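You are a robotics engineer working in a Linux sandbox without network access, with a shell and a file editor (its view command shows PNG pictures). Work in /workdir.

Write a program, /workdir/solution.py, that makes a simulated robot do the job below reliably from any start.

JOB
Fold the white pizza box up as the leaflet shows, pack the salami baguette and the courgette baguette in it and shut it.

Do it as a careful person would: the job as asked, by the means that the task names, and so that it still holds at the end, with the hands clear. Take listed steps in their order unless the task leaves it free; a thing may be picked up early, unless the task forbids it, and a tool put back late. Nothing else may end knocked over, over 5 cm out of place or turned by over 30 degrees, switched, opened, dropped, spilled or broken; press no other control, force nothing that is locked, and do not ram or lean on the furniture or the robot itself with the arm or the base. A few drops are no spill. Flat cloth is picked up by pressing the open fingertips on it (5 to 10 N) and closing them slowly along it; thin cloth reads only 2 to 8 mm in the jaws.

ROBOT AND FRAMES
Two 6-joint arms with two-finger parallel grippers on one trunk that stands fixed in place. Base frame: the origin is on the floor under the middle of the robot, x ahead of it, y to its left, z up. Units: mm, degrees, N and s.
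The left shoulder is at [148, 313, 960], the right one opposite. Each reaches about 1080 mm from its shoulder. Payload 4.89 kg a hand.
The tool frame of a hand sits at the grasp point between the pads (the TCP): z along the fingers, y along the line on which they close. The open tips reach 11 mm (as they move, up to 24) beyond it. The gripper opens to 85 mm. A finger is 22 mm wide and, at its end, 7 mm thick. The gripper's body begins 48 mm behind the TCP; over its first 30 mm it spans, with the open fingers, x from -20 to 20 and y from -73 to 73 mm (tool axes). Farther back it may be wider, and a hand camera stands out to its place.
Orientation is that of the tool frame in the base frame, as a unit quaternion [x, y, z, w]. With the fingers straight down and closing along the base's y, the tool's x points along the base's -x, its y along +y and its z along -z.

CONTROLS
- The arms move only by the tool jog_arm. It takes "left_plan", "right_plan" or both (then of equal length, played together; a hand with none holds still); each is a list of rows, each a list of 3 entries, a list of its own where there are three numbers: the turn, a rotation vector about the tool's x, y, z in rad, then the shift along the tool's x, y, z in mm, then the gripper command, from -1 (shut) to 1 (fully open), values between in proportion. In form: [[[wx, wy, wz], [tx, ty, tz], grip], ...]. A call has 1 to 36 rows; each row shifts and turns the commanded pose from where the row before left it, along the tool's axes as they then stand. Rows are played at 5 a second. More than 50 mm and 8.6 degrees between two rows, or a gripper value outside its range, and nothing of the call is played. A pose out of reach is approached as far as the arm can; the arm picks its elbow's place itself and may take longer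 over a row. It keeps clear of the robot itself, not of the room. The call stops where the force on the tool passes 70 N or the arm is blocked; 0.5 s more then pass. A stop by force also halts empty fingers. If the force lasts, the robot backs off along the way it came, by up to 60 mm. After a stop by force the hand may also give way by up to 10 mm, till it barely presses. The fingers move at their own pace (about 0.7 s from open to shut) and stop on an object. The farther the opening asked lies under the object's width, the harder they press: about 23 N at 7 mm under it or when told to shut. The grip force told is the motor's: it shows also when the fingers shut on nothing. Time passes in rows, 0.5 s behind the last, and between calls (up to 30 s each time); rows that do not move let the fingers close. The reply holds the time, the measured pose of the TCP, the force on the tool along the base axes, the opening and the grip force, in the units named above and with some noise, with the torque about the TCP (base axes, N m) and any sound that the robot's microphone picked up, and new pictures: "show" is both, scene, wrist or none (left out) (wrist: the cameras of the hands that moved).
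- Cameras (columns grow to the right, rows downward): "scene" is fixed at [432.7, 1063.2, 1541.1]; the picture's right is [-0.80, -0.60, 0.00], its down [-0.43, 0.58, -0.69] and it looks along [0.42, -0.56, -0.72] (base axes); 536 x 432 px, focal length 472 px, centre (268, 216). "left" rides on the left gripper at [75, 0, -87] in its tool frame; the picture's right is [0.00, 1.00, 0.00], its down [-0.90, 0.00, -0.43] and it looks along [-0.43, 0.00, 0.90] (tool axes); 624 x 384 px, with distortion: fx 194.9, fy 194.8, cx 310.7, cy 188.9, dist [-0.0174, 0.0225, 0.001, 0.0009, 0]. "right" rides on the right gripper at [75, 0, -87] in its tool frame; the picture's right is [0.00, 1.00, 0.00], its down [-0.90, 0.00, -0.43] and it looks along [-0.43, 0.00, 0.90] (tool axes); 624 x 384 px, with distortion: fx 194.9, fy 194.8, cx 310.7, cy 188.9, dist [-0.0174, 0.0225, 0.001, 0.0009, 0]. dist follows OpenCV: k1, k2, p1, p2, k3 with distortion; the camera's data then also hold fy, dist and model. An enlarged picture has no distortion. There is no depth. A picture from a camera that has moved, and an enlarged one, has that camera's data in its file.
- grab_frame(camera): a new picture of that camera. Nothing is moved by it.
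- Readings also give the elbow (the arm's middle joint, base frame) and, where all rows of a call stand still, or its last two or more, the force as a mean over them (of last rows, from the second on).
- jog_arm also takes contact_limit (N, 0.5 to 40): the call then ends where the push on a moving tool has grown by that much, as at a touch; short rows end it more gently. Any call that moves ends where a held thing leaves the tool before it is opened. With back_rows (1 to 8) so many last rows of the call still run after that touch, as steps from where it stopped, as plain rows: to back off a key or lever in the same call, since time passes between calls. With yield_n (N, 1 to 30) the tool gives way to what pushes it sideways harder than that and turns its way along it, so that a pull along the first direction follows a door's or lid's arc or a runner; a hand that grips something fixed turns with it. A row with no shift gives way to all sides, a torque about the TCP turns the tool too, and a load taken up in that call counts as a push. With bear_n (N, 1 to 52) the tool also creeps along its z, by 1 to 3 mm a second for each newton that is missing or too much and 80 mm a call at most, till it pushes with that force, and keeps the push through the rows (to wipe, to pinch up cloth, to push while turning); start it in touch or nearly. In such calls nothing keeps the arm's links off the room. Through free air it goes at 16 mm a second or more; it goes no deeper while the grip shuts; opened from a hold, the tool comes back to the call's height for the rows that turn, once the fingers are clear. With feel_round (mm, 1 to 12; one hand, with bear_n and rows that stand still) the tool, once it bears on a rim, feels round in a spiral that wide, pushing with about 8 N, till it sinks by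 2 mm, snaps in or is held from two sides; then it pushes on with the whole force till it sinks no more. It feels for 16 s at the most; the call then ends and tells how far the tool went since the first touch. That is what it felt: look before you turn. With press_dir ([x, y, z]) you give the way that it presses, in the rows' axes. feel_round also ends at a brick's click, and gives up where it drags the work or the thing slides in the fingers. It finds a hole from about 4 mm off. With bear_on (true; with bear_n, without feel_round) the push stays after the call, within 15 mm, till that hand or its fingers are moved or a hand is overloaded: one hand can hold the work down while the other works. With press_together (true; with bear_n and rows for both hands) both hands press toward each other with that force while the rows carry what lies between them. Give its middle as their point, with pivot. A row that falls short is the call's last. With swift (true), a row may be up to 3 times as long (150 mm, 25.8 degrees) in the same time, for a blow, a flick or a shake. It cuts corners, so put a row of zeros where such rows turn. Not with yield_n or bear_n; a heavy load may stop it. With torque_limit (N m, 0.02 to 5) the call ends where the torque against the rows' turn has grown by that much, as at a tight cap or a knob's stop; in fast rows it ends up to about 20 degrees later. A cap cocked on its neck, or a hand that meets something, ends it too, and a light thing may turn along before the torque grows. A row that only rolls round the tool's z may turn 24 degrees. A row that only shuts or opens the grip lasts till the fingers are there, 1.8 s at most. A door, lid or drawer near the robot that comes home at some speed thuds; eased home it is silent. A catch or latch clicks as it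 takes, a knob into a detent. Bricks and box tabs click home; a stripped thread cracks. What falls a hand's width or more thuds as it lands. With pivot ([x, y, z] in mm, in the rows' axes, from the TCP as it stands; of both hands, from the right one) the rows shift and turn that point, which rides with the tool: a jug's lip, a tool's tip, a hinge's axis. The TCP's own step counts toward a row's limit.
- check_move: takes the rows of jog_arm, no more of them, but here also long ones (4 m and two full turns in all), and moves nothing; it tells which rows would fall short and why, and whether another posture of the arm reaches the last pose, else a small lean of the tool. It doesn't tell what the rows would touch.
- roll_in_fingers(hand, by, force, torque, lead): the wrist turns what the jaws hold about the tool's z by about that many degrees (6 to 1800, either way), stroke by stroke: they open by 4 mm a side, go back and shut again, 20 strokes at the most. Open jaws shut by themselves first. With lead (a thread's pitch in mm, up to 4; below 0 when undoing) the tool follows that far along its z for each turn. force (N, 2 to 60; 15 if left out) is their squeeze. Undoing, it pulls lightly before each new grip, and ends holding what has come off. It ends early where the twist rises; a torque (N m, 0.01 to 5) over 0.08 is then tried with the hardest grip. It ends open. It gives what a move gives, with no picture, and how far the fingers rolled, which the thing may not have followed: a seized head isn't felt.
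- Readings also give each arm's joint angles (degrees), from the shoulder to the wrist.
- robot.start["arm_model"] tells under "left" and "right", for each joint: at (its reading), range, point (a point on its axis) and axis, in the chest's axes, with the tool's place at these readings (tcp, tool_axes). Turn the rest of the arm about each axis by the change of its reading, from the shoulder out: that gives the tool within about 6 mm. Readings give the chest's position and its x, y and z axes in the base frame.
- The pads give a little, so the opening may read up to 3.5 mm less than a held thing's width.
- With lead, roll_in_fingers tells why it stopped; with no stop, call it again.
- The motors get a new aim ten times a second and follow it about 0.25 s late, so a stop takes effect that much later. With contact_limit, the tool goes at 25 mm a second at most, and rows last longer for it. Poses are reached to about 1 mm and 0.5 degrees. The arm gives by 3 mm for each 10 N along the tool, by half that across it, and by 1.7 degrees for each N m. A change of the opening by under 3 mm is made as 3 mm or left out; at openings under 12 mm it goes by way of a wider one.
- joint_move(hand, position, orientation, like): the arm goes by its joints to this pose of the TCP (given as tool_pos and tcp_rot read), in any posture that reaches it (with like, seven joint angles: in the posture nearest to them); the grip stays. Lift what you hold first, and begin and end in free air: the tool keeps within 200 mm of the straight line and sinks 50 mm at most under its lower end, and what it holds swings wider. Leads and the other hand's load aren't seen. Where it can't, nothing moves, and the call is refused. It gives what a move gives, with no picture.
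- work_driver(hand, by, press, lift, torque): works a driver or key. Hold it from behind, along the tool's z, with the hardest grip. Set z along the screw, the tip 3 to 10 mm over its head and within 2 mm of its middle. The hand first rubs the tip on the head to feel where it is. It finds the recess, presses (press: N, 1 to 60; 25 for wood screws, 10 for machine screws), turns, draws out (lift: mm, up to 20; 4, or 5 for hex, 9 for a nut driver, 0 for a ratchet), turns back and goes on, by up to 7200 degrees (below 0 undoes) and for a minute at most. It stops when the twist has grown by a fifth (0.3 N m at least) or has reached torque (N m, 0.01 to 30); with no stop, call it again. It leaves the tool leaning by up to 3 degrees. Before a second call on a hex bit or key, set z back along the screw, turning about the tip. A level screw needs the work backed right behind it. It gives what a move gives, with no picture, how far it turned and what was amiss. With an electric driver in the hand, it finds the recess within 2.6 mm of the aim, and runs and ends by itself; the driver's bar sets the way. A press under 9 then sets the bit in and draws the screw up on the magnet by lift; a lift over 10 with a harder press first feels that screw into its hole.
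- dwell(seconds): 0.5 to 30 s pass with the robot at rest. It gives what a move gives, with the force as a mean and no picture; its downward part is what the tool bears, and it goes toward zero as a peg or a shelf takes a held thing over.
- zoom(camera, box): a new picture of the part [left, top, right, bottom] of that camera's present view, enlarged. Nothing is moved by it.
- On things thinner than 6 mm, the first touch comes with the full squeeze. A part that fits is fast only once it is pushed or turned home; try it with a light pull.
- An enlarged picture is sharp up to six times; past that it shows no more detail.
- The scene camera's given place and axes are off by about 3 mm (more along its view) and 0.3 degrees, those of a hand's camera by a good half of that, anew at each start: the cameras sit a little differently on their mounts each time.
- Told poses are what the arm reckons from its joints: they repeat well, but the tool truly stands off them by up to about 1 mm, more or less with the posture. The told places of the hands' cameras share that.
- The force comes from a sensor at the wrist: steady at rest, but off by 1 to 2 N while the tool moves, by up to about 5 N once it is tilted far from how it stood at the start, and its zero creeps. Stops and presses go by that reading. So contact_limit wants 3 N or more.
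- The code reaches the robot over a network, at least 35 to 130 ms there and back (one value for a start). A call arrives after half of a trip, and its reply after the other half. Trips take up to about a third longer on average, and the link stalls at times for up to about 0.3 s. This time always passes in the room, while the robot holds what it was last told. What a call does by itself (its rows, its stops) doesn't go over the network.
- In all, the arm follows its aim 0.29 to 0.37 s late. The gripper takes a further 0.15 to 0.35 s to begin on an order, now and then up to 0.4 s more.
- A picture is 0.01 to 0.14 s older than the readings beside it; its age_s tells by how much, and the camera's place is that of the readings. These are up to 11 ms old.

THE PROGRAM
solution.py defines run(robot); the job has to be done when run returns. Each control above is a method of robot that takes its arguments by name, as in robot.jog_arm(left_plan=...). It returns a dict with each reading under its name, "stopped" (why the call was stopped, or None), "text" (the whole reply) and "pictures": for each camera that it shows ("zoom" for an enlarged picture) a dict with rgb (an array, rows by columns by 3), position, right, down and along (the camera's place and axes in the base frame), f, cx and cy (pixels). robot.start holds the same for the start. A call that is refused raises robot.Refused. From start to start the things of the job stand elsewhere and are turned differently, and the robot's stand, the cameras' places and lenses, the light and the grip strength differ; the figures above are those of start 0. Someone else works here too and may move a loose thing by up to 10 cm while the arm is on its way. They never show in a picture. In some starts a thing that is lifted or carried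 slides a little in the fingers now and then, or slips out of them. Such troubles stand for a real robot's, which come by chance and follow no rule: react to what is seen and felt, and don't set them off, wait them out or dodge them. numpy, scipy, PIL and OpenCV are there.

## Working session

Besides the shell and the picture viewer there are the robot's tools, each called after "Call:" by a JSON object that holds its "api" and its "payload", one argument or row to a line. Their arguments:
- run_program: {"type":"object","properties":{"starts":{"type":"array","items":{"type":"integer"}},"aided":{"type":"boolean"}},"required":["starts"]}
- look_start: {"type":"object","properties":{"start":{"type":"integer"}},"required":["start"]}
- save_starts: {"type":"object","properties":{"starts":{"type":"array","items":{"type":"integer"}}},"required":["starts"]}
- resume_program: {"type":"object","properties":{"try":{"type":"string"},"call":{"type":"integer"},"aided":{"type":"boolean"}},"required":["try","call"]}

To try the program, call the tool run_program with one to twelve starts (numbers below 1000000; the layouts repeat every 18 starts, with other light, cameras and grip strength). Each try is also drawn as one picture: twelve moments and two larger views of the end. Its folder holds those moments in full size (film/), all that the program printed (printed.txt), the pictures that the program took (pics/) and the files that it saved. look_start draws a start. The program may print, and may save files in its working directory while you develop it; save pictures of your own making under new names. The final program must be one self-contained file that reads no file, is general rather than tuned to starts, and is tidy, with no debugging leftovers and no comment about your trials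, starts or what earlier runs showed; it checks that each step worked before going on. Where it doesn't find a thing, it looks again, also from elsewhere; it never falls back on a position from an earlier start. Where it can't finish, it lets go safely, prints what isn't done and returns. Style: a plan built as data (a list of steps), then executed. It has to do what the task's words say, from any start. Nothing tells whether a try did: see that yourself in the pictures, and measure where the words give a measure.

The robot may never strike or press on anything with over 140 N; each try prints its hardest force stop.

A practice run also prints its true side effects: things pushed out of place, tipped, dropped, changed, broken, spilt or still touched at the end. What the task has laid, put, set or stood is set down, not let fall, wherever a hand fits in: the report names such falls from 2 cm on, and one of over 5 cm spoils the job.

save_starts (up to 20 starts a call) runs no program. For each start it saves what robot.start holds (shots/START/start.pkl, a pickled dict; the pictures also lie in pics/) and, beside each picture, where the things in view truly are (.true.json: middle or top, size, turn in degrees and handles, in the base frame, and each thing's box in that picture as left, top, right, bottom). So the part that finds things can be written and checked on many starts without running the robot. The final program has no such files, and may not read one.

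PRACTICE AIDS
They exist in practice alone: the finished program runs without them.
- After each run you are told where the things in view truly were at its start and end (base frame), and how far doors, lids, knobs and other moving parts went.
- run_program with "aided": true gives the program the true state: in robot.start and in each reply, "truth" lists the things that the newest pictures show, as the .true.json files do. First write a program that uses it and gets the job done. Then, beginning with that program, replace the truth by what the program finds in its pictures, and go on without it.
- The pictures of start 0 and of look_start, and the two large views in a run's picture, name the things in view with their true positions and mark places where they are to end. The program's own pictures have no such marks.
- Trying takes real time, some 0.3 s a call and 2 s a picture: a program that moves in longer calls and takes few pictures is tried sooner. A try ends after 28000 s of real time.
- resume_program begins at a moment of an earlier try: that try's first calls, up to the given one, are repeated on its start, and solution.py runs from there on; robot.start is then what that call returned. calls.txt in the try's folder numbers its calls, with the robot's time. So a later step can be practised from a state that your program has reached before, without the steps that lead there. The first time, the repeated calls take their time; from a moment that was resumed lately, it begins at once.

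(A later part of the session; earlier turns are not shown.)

Call:
{"api": "run_program", "payload": {
  "starts": [13],
  "aided": true
}}

```text
start 13: the program ran to its end; ended at 1 s after 7 calls; force stops 0; side effects: none; picture: runs/002_start13/film.png
truly, at the start (base frame, mm): white pizza box middle [853.0, 483.0, 741.0], turned -3.0 degrees; salami baguette middle [819.0, 124.0, 763.0], turned 58.0 degrees; white pizza box inside top [853.0, 485.0, 743.0], turned -3.0 degrees; courgette baguette middle [746.0, 179.0, 763.0], turned 50.0 degrees; red plug middle [756.0, -58.0, 747.0], turned -81.0 degrees; yellow plug middle [758.0, -198.0, 747.0], turned -81.0 degrees; serving board middle [783.0, 151.0, 746.0], turned 53.0 degrees; white pizza box left side middle [738.0, 490.0, 741.0], turned to 0.0 degrees (shut 90.0, open 0.0); white pizza box left back ear middle [744.0, 610.0, 741.0], turned to 0.0 degrees (shut 90.0, open 0.0)
truly, at the end (base frame, mm): white pizza box middle [853.0, 483.0, 741.0], turned -3.0 degrees; salami baguette middle [819.0, 124.0, 763.0], turned 58.0 degrees; white pizza box inside top [853.0, 485.0, 743.0], turned -3.0 degrees; courgette baguette middle [746.0, 179.0, 763.0], turned 50.0 degrees; red plug middle [756.0, -58.0, 747.0], turned -81.0 degrees; yellow plug middle [758.0, -198.0, 747.0], turned -81.0 degrees; serving board middle [783.0, 151.0, 746.0], turned 53.0 degrees; white pizza box left side middle [738.0, 490.0, 741.0], turned to 0.0 degrees (shut 90.0, open 0.0); white pizza box left back ear middle [744.0, 610.0, 741.0], turned to 0.0 degrees (shut 90.0, open 0.0)
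truly, parts that move: white pizza box left side turns from 90 (shut) to 0 (open) degrees: 0 at the start, 0 to 0 on the way, 0 at the end; white pizza box left back ear turns from 90 (shut) to 0 (open) degrees: 0 at the start, 0 to 0 on the way, 0 at the end
'foot_top_z': [740.0, 754.0]}
{'name': 'serving board', 'centre': [783.0, 151.0, 746.0], 'size': [160.0, 200.0, 12.0], 'yaw': 53.0, 'tilt': 0, 'foot_top_z': [740.0, 752.0]}
{'name': 'white pizza box left side', 'centre': [738.0, 490.0, 741.0], 'moves': 'turns', 'axis': [0.06, 1.0, 0.0], 'pivot': [762.0, 488.0, 741.0], 'now': 0.0, 'shut_open': [90.0, 0.0]}
{'name': 'white pizza box left back ear', 'centre': [744.0, 610.0, 741.0], 'handles': [[755.0, 630.0, 741.0]], 'moves': 'turns', 'axis': [1.0, -0.06, 0.0], 'pivot': [742.0, 583.0, 741.0], 'now': 0.0, 'shut_open': [90.0, 0.0]}
(432, 536, 3) 2.51 times; it has an f, cx and cy of its own
{'name': 'white pizza box', 'centre': [853.0, 483.0, 741.0], 'size': [183.0, 193.0, 3.0], 'yaw': -3.0, 'tilt': 0, 'foot_top_z': [740.0, 743.0]}
{'name': 'salami baguette', 'centre': [819.0, 124.0, 763.0], 'size': [132.0, 50.0, 22.0], 'yaw': 58.0, 'tilt': 0, 'foot_top_z': [752.0, 774.0]}
{'name': 'white pizza box inside', 'top': [853.0, 485.0, 743.0], 'size': [156.0, 156.0], 'yaw': -3.0}
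{'name': 'courgette baguette', 'centre': [746.0, 179.0, 763.0], 'size': [132.0, 50.0, 22.0], 'yaw': 50.0, 'tilt': 0, 'foot_top_z': [752.0, 774.0]}
{'name': 'red plug', 'centre': [756.0, -58.0, 747.0], 'size': [19.0, 14.0, 56.0], 'yaw': -81.0, 'tilt': 90, 'foot_top_z': [740.0, 754.0]}
{'name': 'yellow plug', 'centre': [758.0, -198.0, 747.0], 'size': [19.0, 14.0, 59.0], 'yaw': -81.0, 'tilt': 90, 'foot_top_z': [740.0, 754.0]}
{'name': 'serving board', 'centre': [783.0, 151.0, 746.0], 'size': [160.0, 200.0, 12.0], 'yaw': 53.0, 'tilt': 0, 'foot_top_z': [740.0, 752.0]}
{'name': 'white pizza box left side', 'centre': [738.0, 490.0, 741.0], 'moves': 'turns', 'axis': [0.06, 1.0, 0.0], 'pivot': [762.0, 488.0, 741.0], 'now': 0.0, 'shut_open': [90.0, 0.0]}
{'name': 'white pizza box left back ear', 'centre': [744.0, 610.0, 741.0], 'handles': [[755.0, 630.0, 741.0]], 'moves': 'turns', 'axis': [1.0, -0.06, 0.0], 'pivot': [742.0, 583.0, 741.0], 'now': 0.0, 'shut_open': [90.0, 0.0]}
['Refused', '__class__', '__copy__', '__deepcopy__', '__delattr__', '__dict__', '__dir__', '__doc__', '__eq__', '__firstlineno__', '__format__', '__ge__', '__getattr__', '__getattribute__', '__getstate__', '__gt__', '__hash__', '__init__', '__init_subclass__', '__le__', '__lt__', '__module__', '__ne__', '__new__', '__reduce__', '__reduce_ex__', '__repr__', '__setattr__', '__sizeof__', '__static_attributes__', '__str__', '__subclasshook__', '__weakref__', '_answer', '_n', 'start']
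```

```bash
cd /workdir; ls -R runs/002_start13 | head -50; cat runs/002_start13/calls.txt; head -30 runs/002_start13/printed.txt
```

```text
runs/002_start13:
calls.txt
film
film.png
pics
printed.txt
solution.py
z0.png
z1.png
z2.png
z3.png
z4.png
z5.png
z6.png

runs/002_start13/film:
00_0s.png
01_0s.png
02_0s.png
03_0s.png
04_0s.png
05_0s.png
06_1s.png
07_1s.png
08_1s.png
09_1s.png
10_1s.png
11_1s.png

runs/002_start13/pics:
000_left.json
000_left.png
000_right.json
000_right.png
000_scene.json
000_scene.png
001_zoom.json
001_zoom.png
002_zoom.json
002_zoom.png
003_zoom.json
003_zoom.png
004_zoom.json
004_zoom.png
005_zoom.json
005_zoom.png
006_zoom.json
006_zoom.png
007_zoom.json
007_zoom.png
1 0.1 s zoom
2 0.3 s zoom
3 0.5 s zoom
4 0.7 s zoom
5 0.9 s zoom
6 1.1 s zoom
7 1.3 s zoom
[
{
"name": "white pizza box",
"centre": [
853.0,
483.0,
741.0
],
"size": [
183.0,
193.0,
3.0
],
"yaw": -3.0,
"tilt": 0,
"foot_top_z": [
740.0,
743.0
]
},
{
"name": "salami baguette",
"centre": [
819.
{'name': 'white pizza box', 'centre': [853.0, 483.0, 741.0], 'size': [183.0, 193.0, 3.0], 'yaw': -3.0, 'tilt': 0, 'foot_top_z': [740.0, 743.0]}
{'name': 'salami baguette', 'centre': [819.0, 124.0, 763.0], 'size': [132.0, 50.0, 22.0], 'yaw': 58.0, 'tilt': 0, 'foot_top_z': [752.0, 774.0]}
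{'name': 'white pizza box inside', 'top': [853.0, 485.0, 743.0], 'size': [156.0, 156.0], 'yaw': -3.0}
{'name': 'courgette baguette', 'centre': [746.0, 179.0, 763.0], 'size': [132.0, 50.0, 22.0], 'yaw': 50.0, 'tilt': 0, 'foot_top_z': [752.0, 774.0]}
{'name': 'red plug', 'centre': [756.0, -58.0, 747.0], 'size': [19.0, 14.0, 56.0], 'yaw': -81.0, 'tilt': 90, 'foot_top_z': [740.0, 754.0]}
{'name': 'yellow plug', 'centre': [758.0, -198.0, 747.0], 'size': [19.0, 14.0, 59.0], 'yaw': -81.0, 'tilt': 90, 'foot_top_z': [740.0, 754.0]}
```

View /workdir/runs/002_start13/z0.png

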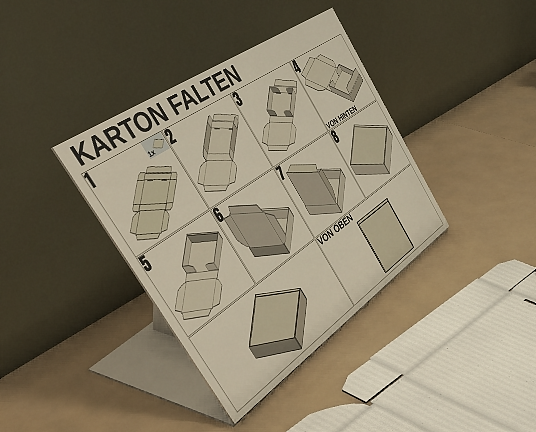

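View /workdir/runs/002_start13/z5.png

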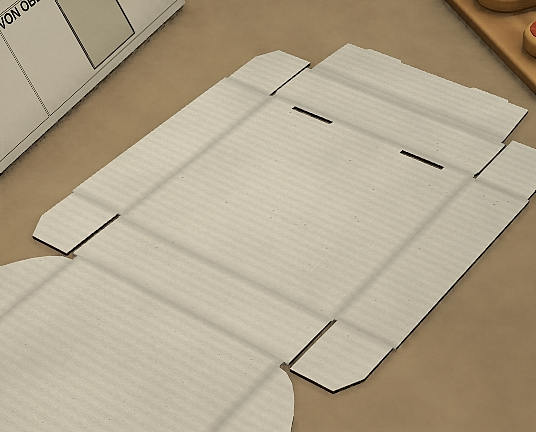

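View /workdir/runs/002_start13/film.png

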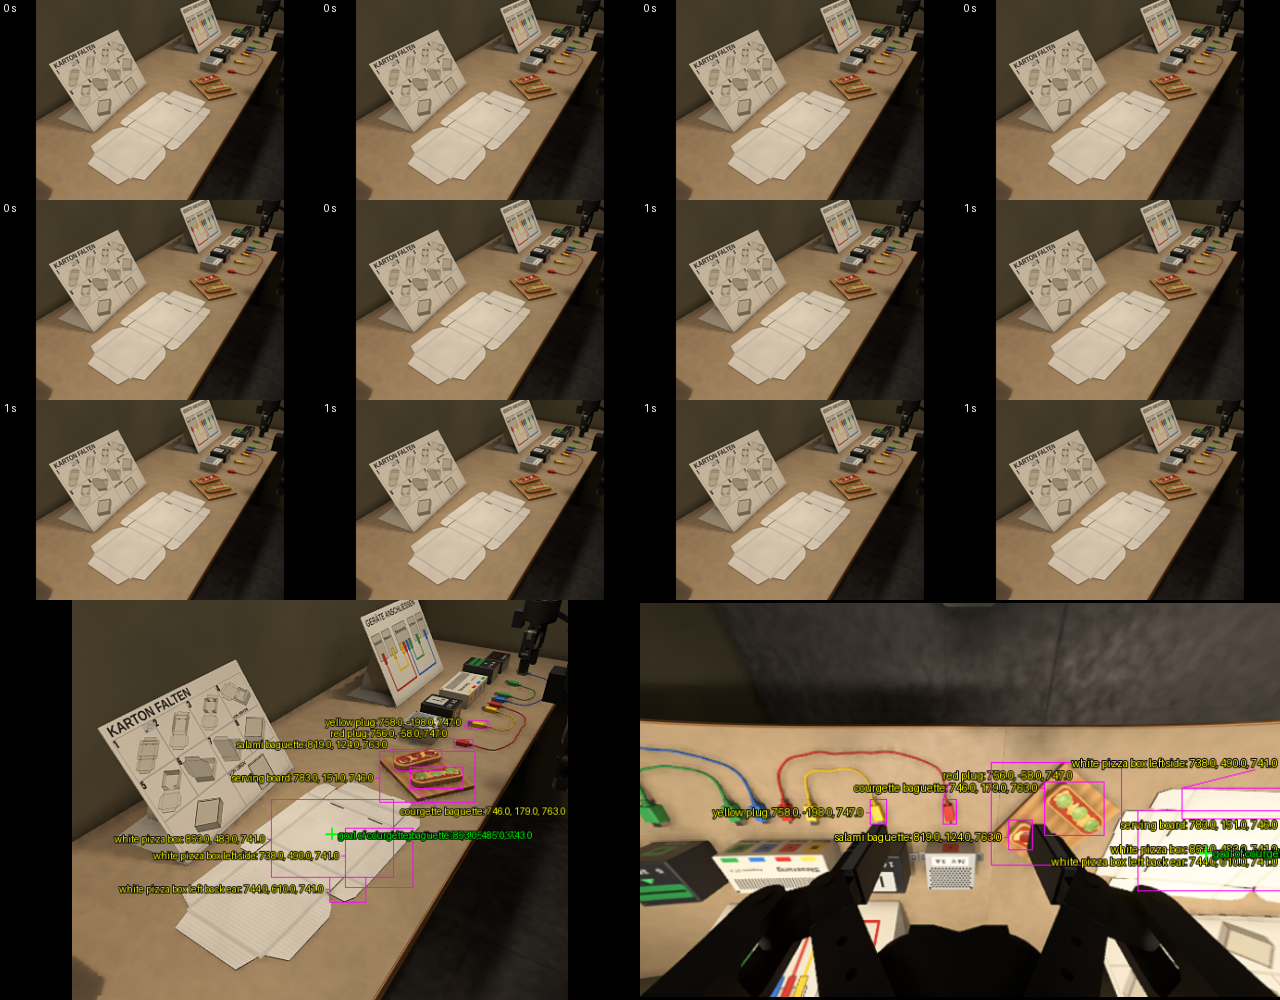

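```bash
cd /workdir; cat > solution.py <<'EOF'
import numpy as np, json, pickle
from PIL import Image
def run(robot):
    out=[]
    for y in range(50,300,60):
        for x in range(20,250,75):
            r=robot.zoom(camera='scene',box=[x,y,x+89,y+72])
            out.append(r['pictures']['zoom'])
    pickle.dump(out,open('z.pkl','wb'))
    out=[]
    for y in range(185,400,60):
        for x in range(105,370,75):
            r=robot.zoom(camera='scene',box=[x,y,x+89,min(y+72,432)])
            out.append(r['pictures']['zoom'])
    pickle.dump(out,open('zb.pkl','wb'))
EOF
```

```text
(no output)
```

Call:
{"api": "run_program", "payload": {
  "starts": [13],
  "aided": true
}}

```text
start 13: the program ran to its end; ended at 3 s after 36 calls; force stops 0; side effects: none; picture: runs/003_start13/film.png
truly, at the start (base frame, mm): white pizza box middle [853.0, 483.0, 741.0], turned -3.0 degrees; salami baguette middle [819.0, 124.0, 763.0], turned 58.0 degrees; white pizza box inside top [853.0, 485.0, 743.0], turned -3.0 degrees; courgette baguette middle [746.0, 179.0, 763.0], turned 50.0 degrees; red plug middle [756.0, -58.0, 747.0], turned -81.0 degrees; yellow plug middle [758.0, -198.0, 747.0], turned -81.0 degrees; serving board middle [783.0, 151.0, 746.0], turned 53.0 degrees; white pizza box left side middle [738.0, 490.0, 741.0], turned to 0.0 degrees (shut 90.0, open 0.0); white pizza box left back ear middle [744.0, 610.0, 741.0], turned to 0.0 degrees (shut 90.0, open 0.0)
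truly, at the end (base frame, mm): white pizza box middle [853.0, 483.0, 741.0], turned -3.0 degrees; salami baguette middle [819.0, 124.0, 763.0], turned 58.0 degrees; white pizza box inside top [853.0, 485.0, 743.0], turned -3.0 degrees; courgette baguette middle [746.0, 179.0, 763.0], turned 50.0 degrees; red plug middle [756.0, -58.0, 747.0], turned -81.0 degrees; yellow plug middle [758.0, -198.0, 747.0], turned -81.0 degrees; serving board middle [783.0, 151.0, 746.0], turned 53.0 degrees; white pizza box left side middle [738.0, 490.0, 741.0], turned to 0.0 degrees (shut 90.0, open 0.0); white pizza box left back ear middle [744.0, 610.0, 741.0], turned to 0.0 degrees (shut 90.0, open 0.0)
truly, parts that move: white pizza box left side turns from 90 (shut) to 0 (open) degrees: 0 at the start, 0 to 0 on the way, 0 at the end; white pizza box left back ear turns from 90 (shut) to 0 (open) degrees: 0 at the start, 0 to 0 on the way, 0 at the end
```

```bash
cd /workdir; mkdir -p dev; cat > dev/rect.py <<'EOF'
import numpy as np, cv2, pickle
from PIL import Image
def project(p,X):
    d=X-p['position']
    z=d@p['along']
    return np.stack([p['cx']+p['f']*(d@p['right'])/z,p['cy']+p['f']*(d@p['down'])/z],-1)
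def ray(p,uv):
    d=p['along']+p['right']*(uv[0]-p['cx'])/p['f']+p['down']*(uv[1]-p['cy'])/p['f']
    return d/np.linalg.norm(d)
def mosaic(pics,X):
    out=np.zeros(X.shape[:2]+(3,),np.uint8); best=np.zeros(X.shape[:2])
    for p in pics:
        uv=project(p,X).astype(np.float32)
        h,w=p['rgb'].shape[:2]
        m=np.minimum(np.minimum(uv[...,0],w-1-uv[...,0]),np.minimum(uv[...,1],h-1-uv[...,1]))
        im=cv2.remap(p['rgb'],uv[...,0]-.5,uv[...,1]-.5,cv2.INTER_CUBIC)
        k=m>best
        out[k]=im[k]; best[k]=m[k]
    return out
if __name__=='__main__':
    zs=pickle.load(open('runs/003_start13/z.pkl','rb'))
    s=pickle.load(open('shots/13/start.pkl','rb'))['pictures']['scene']
    import json
    z0={k:(np.array(v) if isinstance(v,list) else v) for k,v in json.load(open('runs/002_start13/pics/001_zoom.json')).items()}
    c=[(51,148),(333,8),(450,230),(236,423)]
    R=[ray(z0,u) for u in c]
    BL=z0['position']+R[3]*(742-z0['position'][2])/R[3][2]
    BR=z0['position']+R[2]*(742-z0['position'][2])/R[2][2]
    A=np.stack([R[0],-R[1]],1); t=np.linalg.lstsq(A,BL-BR,rcond=None)[0]
    TL=z0['position']+R[0]*t[0];TR=z0['position']+R[1]*t[1]
    print(BL,BR,TL,TR,np.linalg.norm(BL-BR),np.linalg.norm(TL-BL))
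    W=1600;H=int(W*np.linalg.norm(TL-BL)/np.linalg.norm(BL-BR))
    u,v=np.meshgrid(np.linspace(0,1,W),np.linspace(0,1,H))
    X=TL+u[...,None]*(TR-TL)+v[...,None]*(BL-TL)
    Image.fromarray(mosaic(zs,X)).save('/tmp/leaf.png')
    zs=pickle.load(open('runs/003_start13/zb.pkl','rb'))
    a=np.radians(-3.3); ex=np.array([np.cos(a),np.sin(a),0]); ey=np.array([-np.sin(a),np.cos(a),0])
    yy,xx=np.meshgrid(np.arange(400,-230,-1/2.5),np.arange(160,-160,-1/2.5))
    X=np.array([853,483,743])+xx[...,None]*ex+yy[...,None]*ey
    Image.fromarray(mosaic(zs,X)).save('/tmp/blank.png')
EOF
python3 dev/rect.py
```

```text
[1040.59428491  719.05370377  742.        ] [1077.64736502  305.9860317   742.        ] [1179.53867986  744.66866631 1010.96665075] [1217.35943944  331.67628304 1012.40173983] 414.7262138566556 303.8169356835163
```

View /tmp/leaf.png

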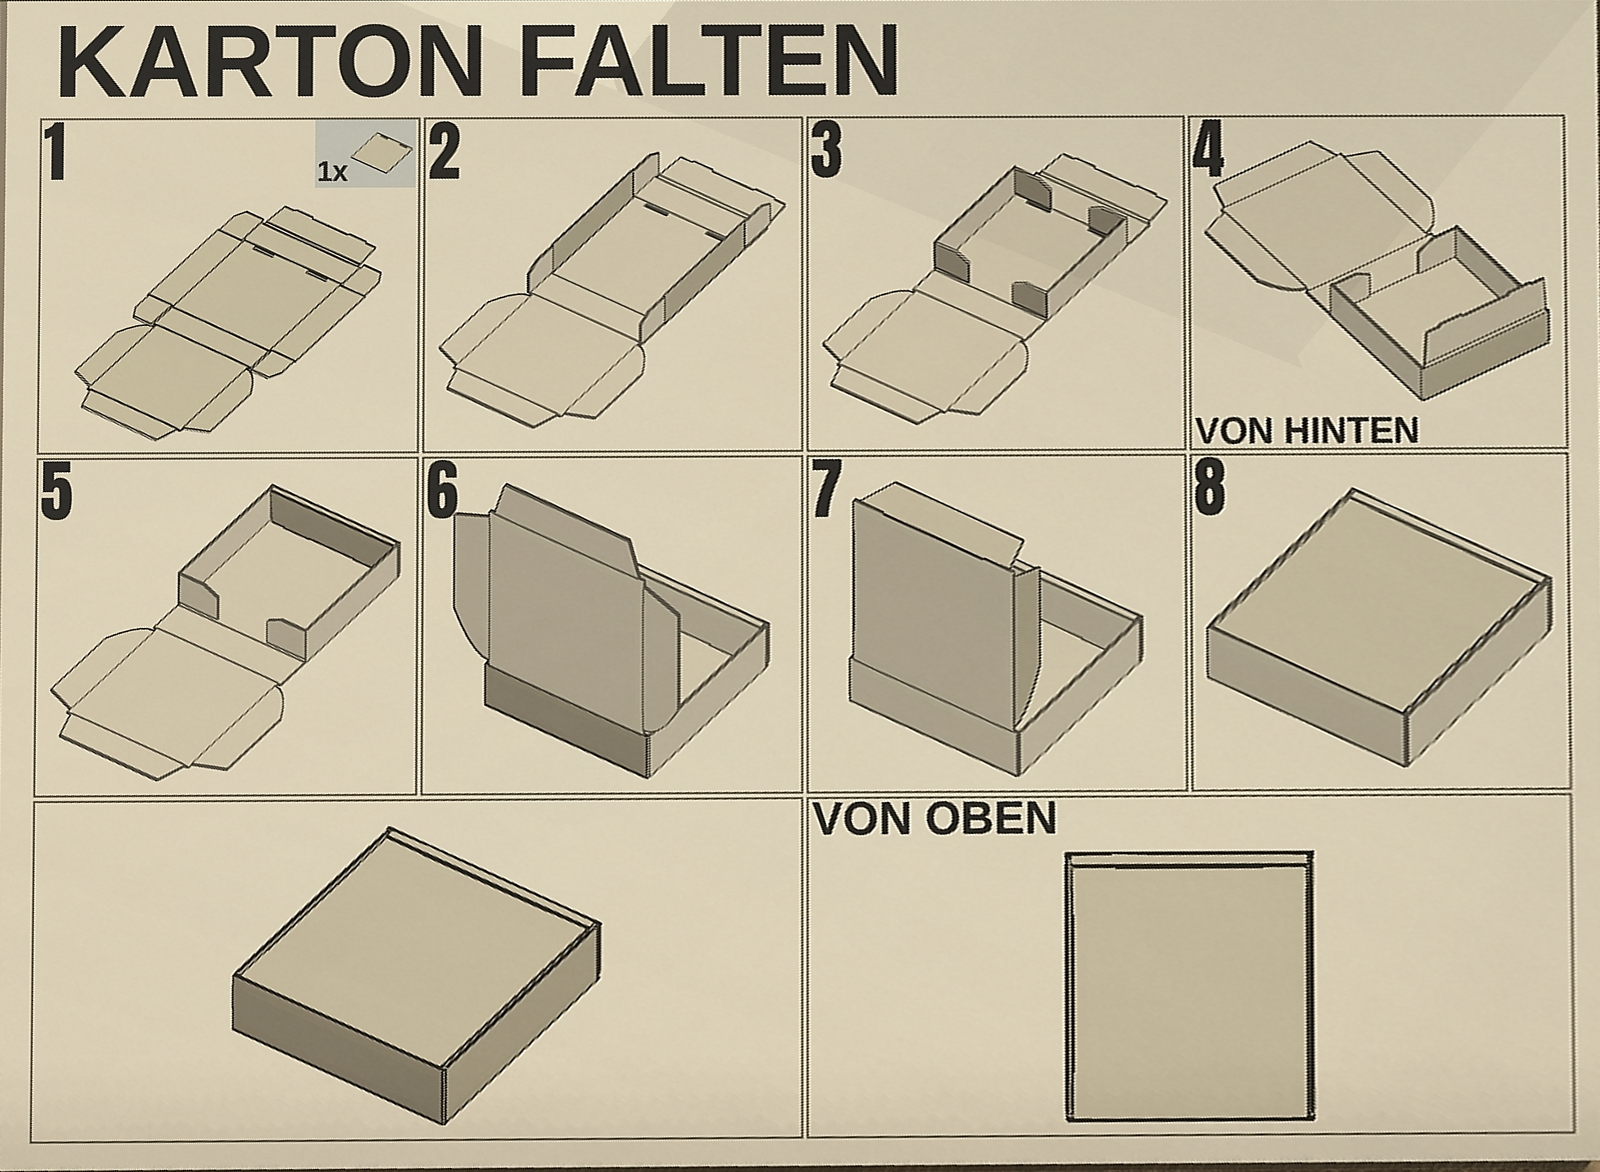

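View /tmp/blank.png

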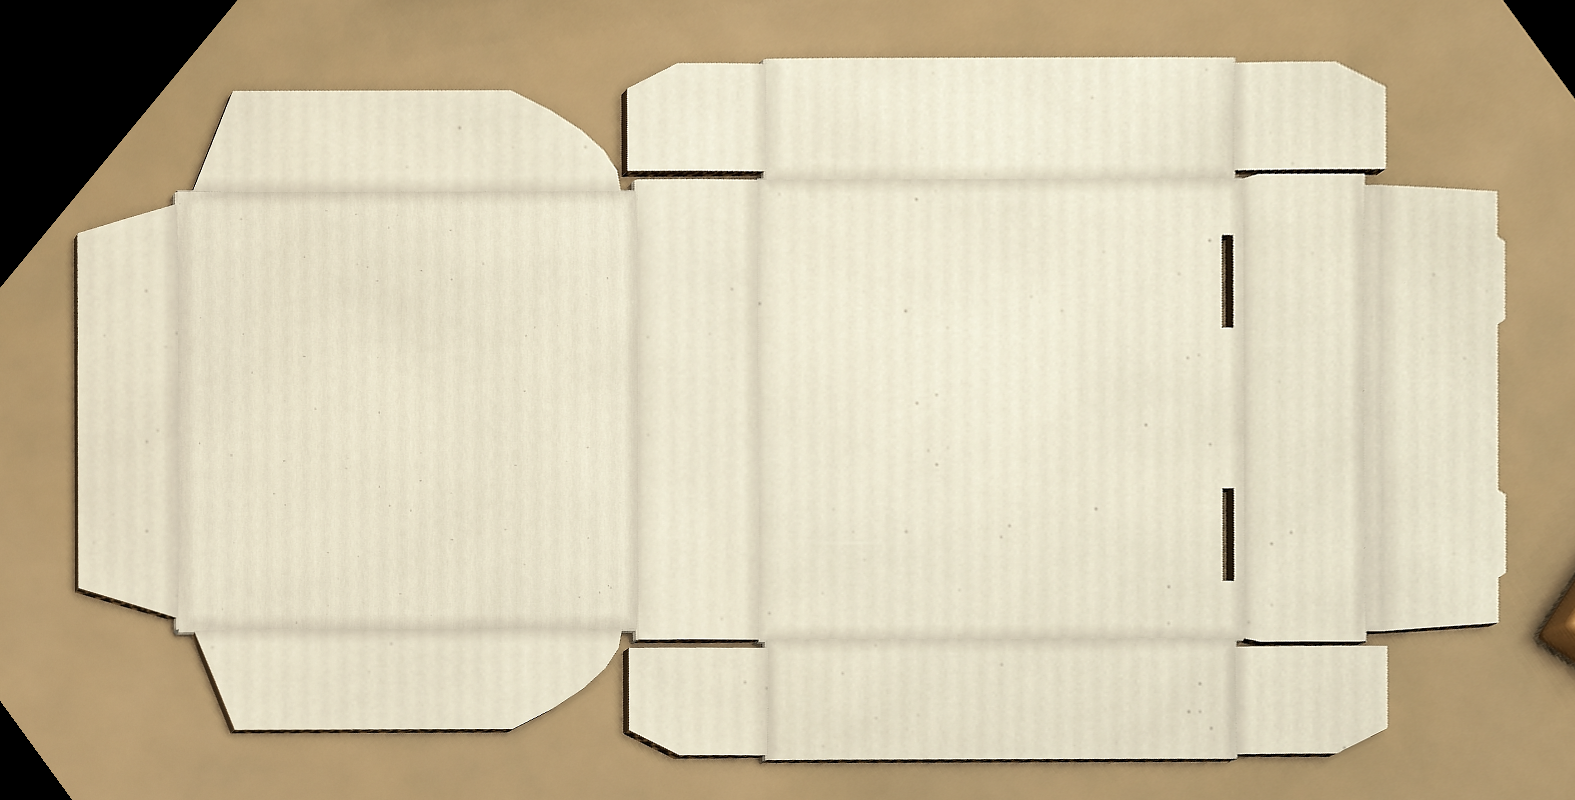

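```bash
cd /workdir; python3 -c "import mujoco" ; pip list 2>/dev/null | head -30; cat > dev/lib0.py <<'EOF'
import numpy as np, json, pickle, time
from PIL import Image
from scipy.spatial.transform import Rotation as Rot

def rot(axis,deg):
    a=np.asarray(axis,float); return Rot.from_rotvec(a/np.linalg.norm(a)*np.radians(deg)).as_matrix()
X,Y,Z=np.eye(3)
DOWN=np.diag([-1.,1,-1])
def T(R=np.eye(3),p=(0,0,0)):
    M=np.eye(4); M[:3,:3]=R; M[:3,3]=p; return M
class Bot:
    def __init__(s,robot):
        s.r=robot; s.last=robot.start; s.truth={}; s.note(robot.start); s.n=0
        s.grip={h:s.last[h+'_grip_width'] for h in('left','right')}
    def note(s,r):
        if 'left_tool_pos' in r or 'right_tool_pos' in r: s.last={**s.last,**r}
        for t in r.get('truth',[]) or []: s.truth[t['name'].replace('white pizza box ','')]=t
        return r
    def pose(s,h='left'):
        return T(Rot.from_quat(s.last[h+'_tcp_rot']).as_matrix(),s.last[h+'_tool_pos'])
    def rows(s,h,way,step=40,turn=7.5,start=None):
        cur=s.pose(h) if start is None else start; g0=s.grip[h]; out=[]
        for w in way:
            M,g=w[:2]
            if g is None: g=g0
            st=w[2] if len(w)>2 else step
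            rv=Rot.from_matrix(cur[:3,:3].T@M[:3,:3]).as_rotvec(); d=M[:3,3]-cur[:3,3]
            n=max(1,int(np.ceil(max(np.linalg.norm(d)/st,np.degrees(np.linalg.norm(rv))/turn))))
            R=cur[:3,:3]
            for i in range(n):
                out.append([list(map(float,rv/n)),list(map(float,R.T@d/n)),float(np.clip((g0+(g-g0)*(i+1)/n)/42.5-1,-1,1))])
                R=R@Rot.from_rotvec(rv/n).as_matrix()
            cur=M; g0=g
        s.grip[h]=g0
        return out
    def go(s,way,h='left',step=40,turn=7.5,start=None,**kw):
        rows=s.rows(h,way,step,turn,start)
        for i in range(0,len(rows),36):
            r=s.note(s.r.jog_arm(**{h+'_plan':rows[i:i+36]},**kw))
            if r['stopped']: print('STOPPED',r['stopped']); break
        return r
    def show(s,tag='',h='left'):
        L=s.last
        print(tag,'t=%.1f'%L['clock'],L[h+'_tool_pos'],'F',L[h+'_ft_force'],'w',L[h+'_grip_width'],L[h+'_gripper_force'])
    def angles(s,tag='',cam='scene'):
        r=s.note(s.r.grab_frame(camera=cam))
        b=[t for t in r['truth'] if t['name']=='white pizza box']
        print(tag,[(t['centre'],t['yaw'],t['tilt']) for t in b],{t['name'].replace('white pizza box ',''):t['now'] for t in r['truth'] if 'now' in t})
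        return r
EOF
cat > dev/e1.py <<'EOF'
def run(robot):
    b=Bot(robot)
    c=np.array(b.truth['white pizza box']['centre'])
    M=T(rot(Z,20)@DOWN@rot(Y,10),[800,520,950])
    r=b.go([(M,85)],show='both'); print(r['text']); print(r.keys())
    print(np.round(np.linalg.inv(M)@b.pose(),3))
    for t in r['truth']: print(t)
    M=T(DOWN,[800,520,900])
    r=b.go([(M,0)],show='wrist'); print(r['text'])
    for t in r['truth']: print(t['name'])
    r=b.note(robot.grab_frame(camera='scene')); print(r.keys())
    for t in r['truth']: print(t['name'])
    r=b.note(robot.dwell(seconds=0.5)); print(r['text'])
    print([t['name'] for t in r['truth']])
    print(robot.check_move(right_plan=[[[0,0,0],[-200,500,280],1]])['text'])
EOF
cat dev/lib0.py dev/e1.py > solution.py
```

```text
(no output)
```

Call:
{"api": "run_program", "payload": {
  "starts": [14],
  "aided": true
}}

```text
start 14: the program ran to its end; ended at 6 s after 5 calls; force stops 0; side effects: none; picture: runs/004_start14/film.png
truly, at the start (base frame, mm): white pizza box middle [796.0, 481.0, 741.0], turned 2.0 degrees; salami baguette middle [848.0, 166.0, 763.0], turned 134.0 degrees; white pizza box inside top [796.0, 483.0, 743.0], turned 2.0 degrees; courgette baguette middle [777.0, 108.0, 763.0], turned 126.0 degrees; white pizza box left side middle [680.0, 477.0, 741.0], turned to 0.0 degrees (shut 90.0, open 0.0); white pizza box left front ear middle [685.0, 355.0, 741.0], turned to -0.0 degrees (shut 90.0, open 0.0); white pizza box left back ear middle [676.0, 597.0, 741.0], turned to 0.0 degrees (shut 90.0, open 0.0); white pizza box front wall middle [800.0, 361.0, 741.0], turned to -0.0 degrees (shut 90.0, open 0.0); red plug middle [756.0, -58.0, 747.0], turned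 -81.0 degrees; white pizza box wall top middle [801.0, 333.0, 741.0], turned to -0.0 degrees (shut 90.0, open 0.0); white pizza box inner wall middle [802.0, 307.0, 741.0], turned to 0.0 degrees (shut 90.0, open 0.0); white pizza box back wall middle [791.0, 602.0, 741.0], turned to -0.0 degrees (shut 90.0, open 0.0); white pizza box left lid wing middle [681.0, 717.0, 741.0], turned to 0.0 degrees (shut 90.0, open 0.0); yellow plug middle [758.0, -198.0, 747.0], turned -81.0 degrees; serving board middle [813.0, 138.0, 746.0], turned 129.0 degrees; white pizza box lid middle [787.0, 718.0, 741.0], turned to 0.0 degrees (shut 90.0, open 0.0)
truly, at the end (base frame, mm): white pizza box middle [796.0, 481.0, 741.0], turned 2.0 degrees; salami baguette middle [848.0, 166.0, 763.0], turned 134.0 degrees; white pizza box inside top [796.0, 483.0, 743.0], turned 2.0 degrees; courgette baguette middle [777.0, 108.0, 763.0], turned 126.0 degrees; white pizza box back wall middle [791.0, 602.0, 741.0], turned to -0.0 degrees (shut 90.0, open 0.0); white pizza box right side middle [911.0, 486.0, 741.0], turned to 0.0 degrees (shut 90.0, open 0.0); white pizza box left side middle [680.0, 477.0, 741.0], turned to 0.0 degrees (shut 90.0, open 0.0); white pizza box right back ear middle [906.0, 606.0, 741.0], turned to 0.0 degrees (shut 90.0, open 0.0); white pizza box left back ear middle [676.0, 597.0, 741.0], turned to 0.0 degrees (shut 90.0, open 0.0); white pizza box front wall middle [800.0, 361.0, 741.0], turned to -0.0 degrees (shut 90.0, open 0.0); white pizza box wall top middle [801.0, 333.0, 741.0], turned to -0.0 degrees (shut 90.0, open 0.0); white pizza box right front ear middle [916.0, 364.0, 741.0], turned to -0.0 degrees (shut 90.0, open 0.0); white pizza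 box lid middle [787.0, 718.0, 741.0], turned to 0.0 degrees (shut 90.0, open 0.0); white pizza box left front ear middle [685.0, 355.0, 741.0], turned to -0.0 degrees (shut 90.0, open 0.0); white pizza box inner wall middle [802.0, 307.0, 741.0], turned to 0.0 degrees (shut 90.0, open 0.0); white pizza box right lid wing middle [892.0, 725.0, 741.0], turned to 0.0 degrees (shut 90.0, open 0.0)
truly, parts that move: white pizza box left side turns from 90 (shut) to 0 (open) degrees: 0 at the start, 0 to 0 on the way, 0 at the end; white pizza box left front ear turns from 90 (shut) to 0 (open) degrees: -0 at the start, -0 to -0 on the way, -0 at the end; white pizza box left back ear turns from 90 (shut) to 0 (open) degrees: 0 at the start, 0 to 0 on the way, 0 at the end; white pizza box front wall turns from 90 (shut) to 0 (open) degrees: -0 at the start, -0 to -0 on the way, -0 at the end; white pizza box wall top turns from 90 (shut) to 0 (open) degrees: -0 at the start, -0 to -0 on the way, -0 at the end; white pizza box inner wall turns from 90 (shut) to 0 (open) degrees: 0 at the start, 0 to 0 on the way, 0 at the end; white pizza box back wall turns from 90 (shut) to 0 (open) degrees: -0 at the start, -0 to -0 on the way, -0 at the end; white pizza box left lid wing turns from 90 (shut) to 0 (open) degrees: 0 at the start, 0 to 0 on the way, 0 at the end
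, 28.4]
right_elbow: [191.0, -342.0, 1356.8]
left joints allow a turn about the tool's z of: [150.0, -190.0]
chest position: [-0.1, -0.1, 960.1]
chest axes: [[1.0, 0.0001, 0.0001], [-0.0001, 1.0, 0.0001], [-0.0001, -0.0001, 1.0]]
white pizza box
salami baguette
white pizza box inside
courgette baguette
white pizza box back wall
white pizza box right side
white pizza box left side
white pizza box right back ear
white pizza box left back ear
white pizza box front wall
white pizza box wall top
white pizza box right front ear
white pizza box lid
white pizza box left front ear
white pizza box inner wall
white pizza box right lid wing
dict_keys(['stopped', 'text', 'taken', 'truth', 'pictures'])
white pizza box
salami baguette
white pizza box inside
courgette baguette
white pizza box back wall
white pizza box right side
white pizza box left side
white pizza box right back ear
white pizza box left back ear
white pizza box front wall
white pizza box wall top
white pizza box right front ear
white pizza box lid
white pizza box left front ear
white pizza box inner wall
white pizza box right lid wing
clock: 5.8
left_tool_pos: [799.8, 520.1, 900.0]
left_tcp_rot: [-0.003, 1.0, 0.003, -0.002]
left_ft_force: [0.0, 0.1, 0.1]
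left_mean force: [-0.13, 0.25, 0.0]
left_torque: [0.0, -0.01, 0.0]
left_grip_width: 0.0
left_gripper_force: 13.8
left_joint angles: [-17.9, 39.6, 0.0, 72.2, 111.7, 90.4, -17.7]
left_elbow: [319.7, 497.0, 1286.8]
right_tool_pos: [560.2, 1.5, 1058.8]
right_tcp_rot: [0.001, 1.0, 0.001, 0.0]
right_ft_force: [-0.5, -0.4, -0.2]
right_mean force: [-0.15, -0.11, -0.35]
right_torque: [0.05, -0.06, -0.01]
right_grip_width: 85.2
right_gripper_force: 0.0
right_joint angles: [28.3, 20.9, 0.0, 77.3, 98.4, 89.9, 28.4]
right_elbow: [190.0, -342.0, 1356.9]
chest position: [-0.0, -0.0, 960.1]
chest axes: [[1.0, 0.0, 0.0], [0.0, 1.0, 0.0], [0.0, 0.0, 1.0]]
['white pizza box', 'salami baguette', 'white pizza box inside', 'courgette baguette', 'white pizza box back wall', 'white pizza box right side', 'white pizza box left side', 'white pizza box right back ear', 'white pizza box left back ear', 'white pizza box front wall', 'white pizza box wall top', 'white pizza box right front ear', 'white pizza box lid', 'white pizza box left front ear', 'white pizza box inner wall', 'white pizza box right lid wing']
right hand would fall short: row 1 (row 1: joint 3 at its end (1 is at the shoulder); short by 300.0 mm and 0.0 degrees; no clear posture reaches the last pose from here)
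```

```bash
cd /workdir; head -48 runs/004_start14/printed.txt | cut -c1-330; ls runs/004_start14/pics
```

```text
clock: 3.2
left_tool_pos: [799.2, 520.1, 950.7]
left_tcp_rot: [-0.171, 0.981, -0.017, -0.086]
left_ft_force: [0.0, -0.2, -1.1]
left_torque: [0.01, 0.01, -0.01]
left_grip_width: 85.2
left_gripper_force: 0.0
left_joint angles: [-18.2, 43.1, 0.0, 56.2, 89.2, 89.5, 1.6]
left_elbow: [338.0, 504.0, 1269.9]
right_tool_pos: [560.2, 1.5, 1058.8]
right_tcp_rot: [0.001, 1.0, 0.001, 0.0]
right_ft_force: [0.0, 0.3, -0.4]
right_torque: [-0.05, 0.01, -0.01]
right_grip_width: 85.2
right_gripper_force: 0.1
right_joint angles: [28.3, 20.9, 0.0, 77.3, 98.4, 89.9, 28.4]
right_elbow: [190.0, -342.0, 1357.0]
left joints allow a turn about the tool's z of: [170.0, -170.0]
chest position: [-0.0, -0.0, 960.1]
chest axes: [[1.0, 0.0, 0.0], [0.0, 1.0, 0.0], [0.0, 0.0, 1.0]]
dict_keys(['stopped', 'text', 'clock', 'left_tool_pos', 'left_tcp_rot', 'left_ft_force', 'left_torque', 'left_grip_width', 'left_gripper_force', 'left_joint angles', 'left_elbow', 'right_tool_pos', 'right_tcp_rot', 'right_ft_force', 'right_torque', 'right_grip_width', 'right_gripper_force', 'right_joint angles', 'right_elbow', "
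[[ 1.    -0.004  0.001  0.828]
 [ 0.004  1.    -0.003  0.368]
 [-0.001  0.003  1.    -0.565]
 [ 0.     0.     0.     1.   ]]
{'name': 'white pizza box', 'centre': [796.0, 481.0, 741.0], 'size': [183.0, 193.0, 3.0], 'yaw': 2.0, 'tilt': 0, 'foot_top_z': [740.0, 743.0]}
{'name': 'salami baguette', 'centre': [848.0, 166.0, 763.0], 'size': [132.0, 50.0, 22.0], 'yaw': 134.0, 'tilt': 0, 'foot_top_z': [752.0, 774.0]}
{'name': 'white pizza box inside', 'top': [796.0, 483.0, 743.0], 'size': [156.0, 156.0], 'yaw': 2.0}
{'name': 'courgette baguette', 'centre': [777.0, 108.0, 763.0], 'size': [132.0, 50.0, 22.0], 'yaw': 126.0, 'tilt': 0, 'foot_top_z': [752.0, 774.0]}
{'name': 'white pizza box back wall', 'centre': [791.0, 602.0, 741.0], 'moves': 'turns', 'axis': [1.0, 0.04, 0.0], 'pivot': [792.0, 578.0, 741.0], 'now': -0.0, 'shut_open': [90.0, 0.0]}
{'name': 'white pizza box right side', 'centre': [911.0, 486.0, 741.0], 'moves': 'turns', 'axis': [0.04, -1.0, 0.0], 'pivot': [887.0, 485.0, 741.0], 'now': 0.0, 'shut_open': [90.0, 0.0]}
{'name': 'white pizza box left side', 'centre': [680.0, 477.0, 741.0], 'moves': 'turns', 'axis': [-0.04, 1.0, 0.0], 'pivot': [704.0, 478.0, 741.0], 'now': 0.0, 'shut_open': [90.0, 0.0]}
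{'name': 'white pizza box right back ear', 'centre': [906.0, 606.0, 741.0], 'handles': [[901.0, 626.0, 741.0]], 'moves': 'turns', 'axis': [1.0, 0.04, 0.0], 'pivot': [908.0, 579.0, 741.0], 'now': 0.0, 'shut_open': [90.0, 0.0]}
{'name': 'white pizza box left back ear', 'centre': [676.0, 597.0, 741.0], 'handles': [[685.0, 618.0, 741.0]], 'moves': 'turns', 'axis': [1.0, 0.04, 0.0], 'pivot': [676.0, 570.0, 741.0], 'now': 0.0, 'shut_open': [90.0, 0.0]}
{'name': 'white pizza box front wall', 'centre': [800.0, 361.0, 741.0], 'moves': 'turns', 'axis': [-1.0, -0.04, 0.0], 'pivot': [799.0, 385.0, 741.0], 'now': -0.0, 'shut_open': [90.0, 0.0]}
{'name': 'white pizza box wall top', 'centre': [801.0, 333.0, 741.0], 'moves': 'turns', 'axis': [-1.0, -0.04, 0.0], 'pivot': [801.0, 337.0, 741.0], 'now': -0.0, 'shut_open': [90.0, 0.0]}
{'name': 'white pizza box right front ear', 'centre': [916.0, 364.0, 741.0], 'handles': [[912.0, 341.0, 741.0]], 'moves': 'turns', 'axis': [-1.0, -0.04, 0.0], 'pivot': [915.0, 393.0, 741.0], 'now': -0.0, 'shut_open': [90.0, 0.0]}
{'name': 'white pizza box lid', 'centre': [787.0, 718.0, 741.0], 'moves': 'turns', 'axis': [1.0, 0.04, 0.0], 'pivot': [790.0, 626.0, 741.0], 'now': 0.0, 'shut_open': [90.0, 0.0]}
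{'name': 'white pizza box left front ear', 'centre': [685.0, 355.0, 741.0], 'handles': [[695.0, 332.0, 741.0]], 'moves': 'turns', 'axis': [-1.0, -0.04, 0.0], 'pivot': [683.0, 384.0, 741.0], 'now': -0.0, 'shut_open': [90.0, 0.0]}
{'name': 'white pizza box inner wall', 'centre': [802.0, 307.0, 741.0], 'handles': [[803.0, 291.0, 741.0]], 'moves': 'turns', 'axis': [-1.0, -0.04, 0.0], 'pivot': [801.0, 330.0, 741.0], 'now': 0.0, 'shut_open': [90.0, 0.0]}
{'name': 'white pizza box right lid wing', 'centre': [892.0, 725.0, 741.0], 'handles': [[905.0, 736.0, 741.0]], 'moves': 'turns', 'axis': [0.04, -1.0, 0.0], 'pivot': [874.0, 721.0, 741.0], 'now': 0.0, 'shut_open': [90.0, 0.0]}
clock: 4.5
left_tool_pos: [799.8, 519.6, 900.5]
left_tcp_rot: [-0.003, 1.0, 0.003, -0.002]
left_ft_force: [-0.2, 0.2, 0.6]
left_torque: [-0.03, -0.04, 0.0]
left_grip_width: 0.0
left_gripper_force: 13.6
000_left.json
000_left.png
000_right.json
000_right.png
000_scene.json
000_scene.png
001_left.json
001_left.png
001_scene.json
001_scene.png
002_left.json
002_left.png
003_scene.json
003_scene.png
```

View /workdir/runs/004_start14/film.png

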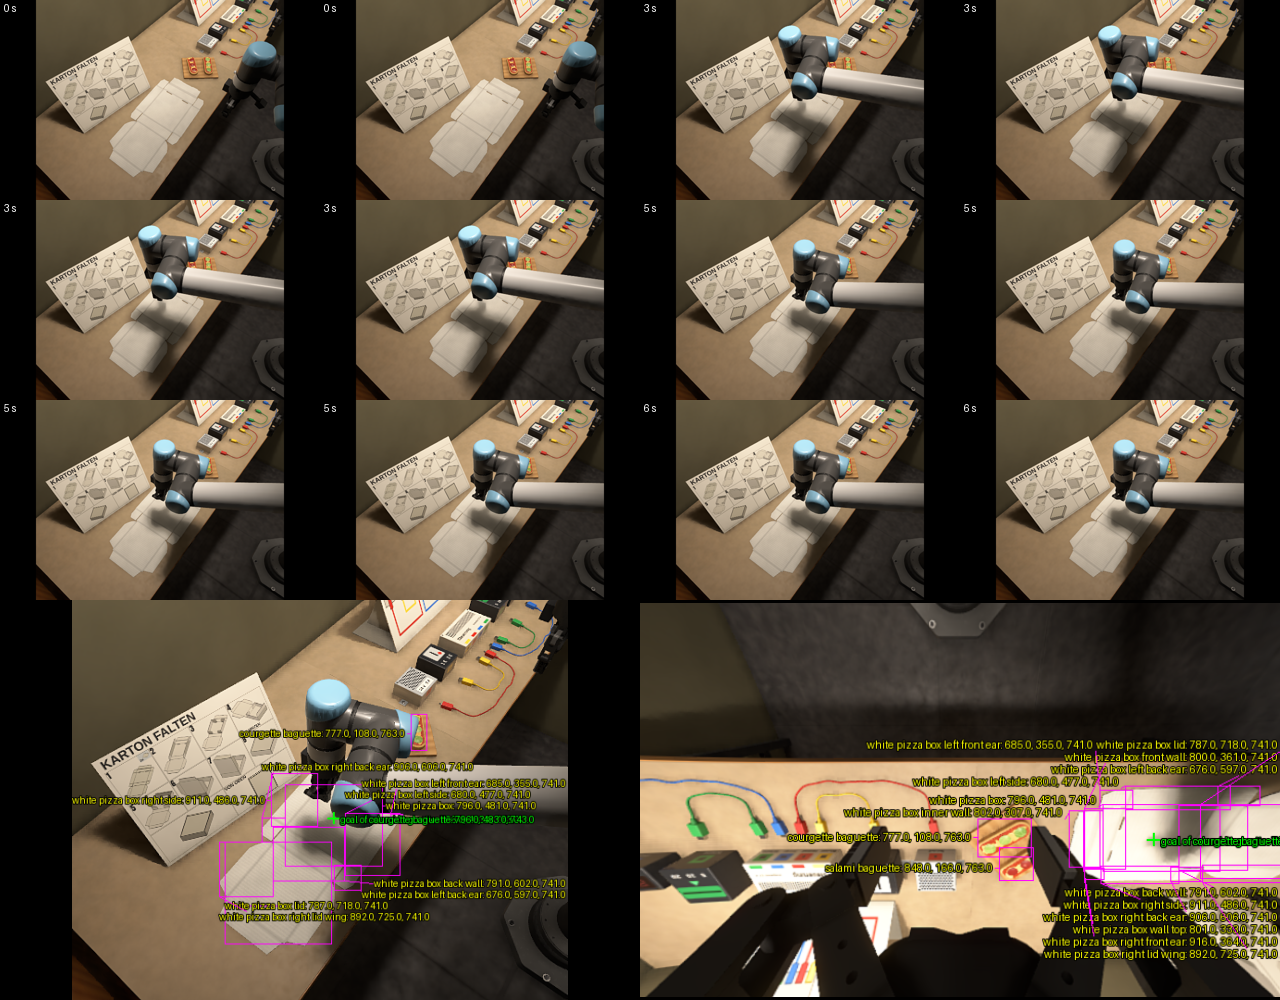

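```bash
cd /workdir; cat > dev/maps.py <<'EOF'
import sys; sys.path.insert(0,'dev')
from rect import *
S=2.5
tiles=[]
for i in range(18):
    p=pickle.load(open(f'shots/{i}/start.pkl','rb'))['pictures']['scene']
    yy,xx=np.meshgrid(np.arange(1150,-150,-S),np.arange(1250,500,-S))
    Xw=np.stack([xx,yy,0*xx+741],-1)
    im=mosaic([p],Xw)
    for x in range(500,1250,100):
        r=int((1250-x)/S); im[min(r,len(im)-1),::4]=(0,255,255); cv2.putText(im,str(x),(0,r-2),0,.35,(0,255,255))
    for y in range(-100,1150,100):
        c=int((1150-y)/S); im[::4,c]=(0,255,255); cv2.putText(im,str(y),(c+2,10),0,.35,(0,255,255))
    cv2.circle(im,(int((1150+420)/S),int((1250-60)/S)),int(1060/S),(255,0,0))
    cv2.circle(im,(int((1150-420)/S),int((1250-60)/S)),int(925/S),(0,255,0))
    cv2.putText(im,str(i),(40,40),0,.8,(255,255,0),2)
    tiles.append(im)
Image.fromarray(np.vstack([np.hstack(tiles[k*3:k*3+3]) for k in range(6)])).save('/tmp/maps.png')
EOF
python3 dev/maps.py
cat > dev/e2.py <<'EOF'
def run(robot):
    b=Bot(robot)
    sc=robot.start['pictures']['scene']
    # hold the gripper broadside to the scene camera
    P=np.array([750,520,1000.])
    al=P-sc['position']; al/=np.linalg.norm(al)
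    yy=np.cross(al,Z); yy/=np.linalg.norm(yy)
    zz=np.cross(al,yy); 
    if zz[2]>0: zz=-zz
    R=np.stack([np.cross(yy,zz),yy,zz],1)
    if R[0,0]>0: R=R@rot(Z,180)
    print(R)
    out=[]
    def shot():
        M=b.pose(); c=M[:3,3]-55*M[:3,2]-sc['position']
        u=sc['cx']+sc['f']*(c@sc['right'])/(c@sc['along']); v=sc['cy']+sc['f']*(c@sc['down'])/(c@sc['along'])
        z=robot.zoom(camera='scene',box=[int(u-80),int(v-70),int(u+80),int(v+70)])['pictures']['zoom']
        out.append((M,b.last['left_grip_width'],z))
    for g in (85,45,0):
        b.go([(T(R,P),g)]+[(T(R,P),g)]*5); b.show(); shot()
    b.go([(T(R@rot(Z,90),P),0)]); b.show(); shot()
    pickle.dump(out,open('g.pkl','wb'))
EOF
cat dev/lib0.py dev/e2.py > solution.py
```

```text
(no output)
```

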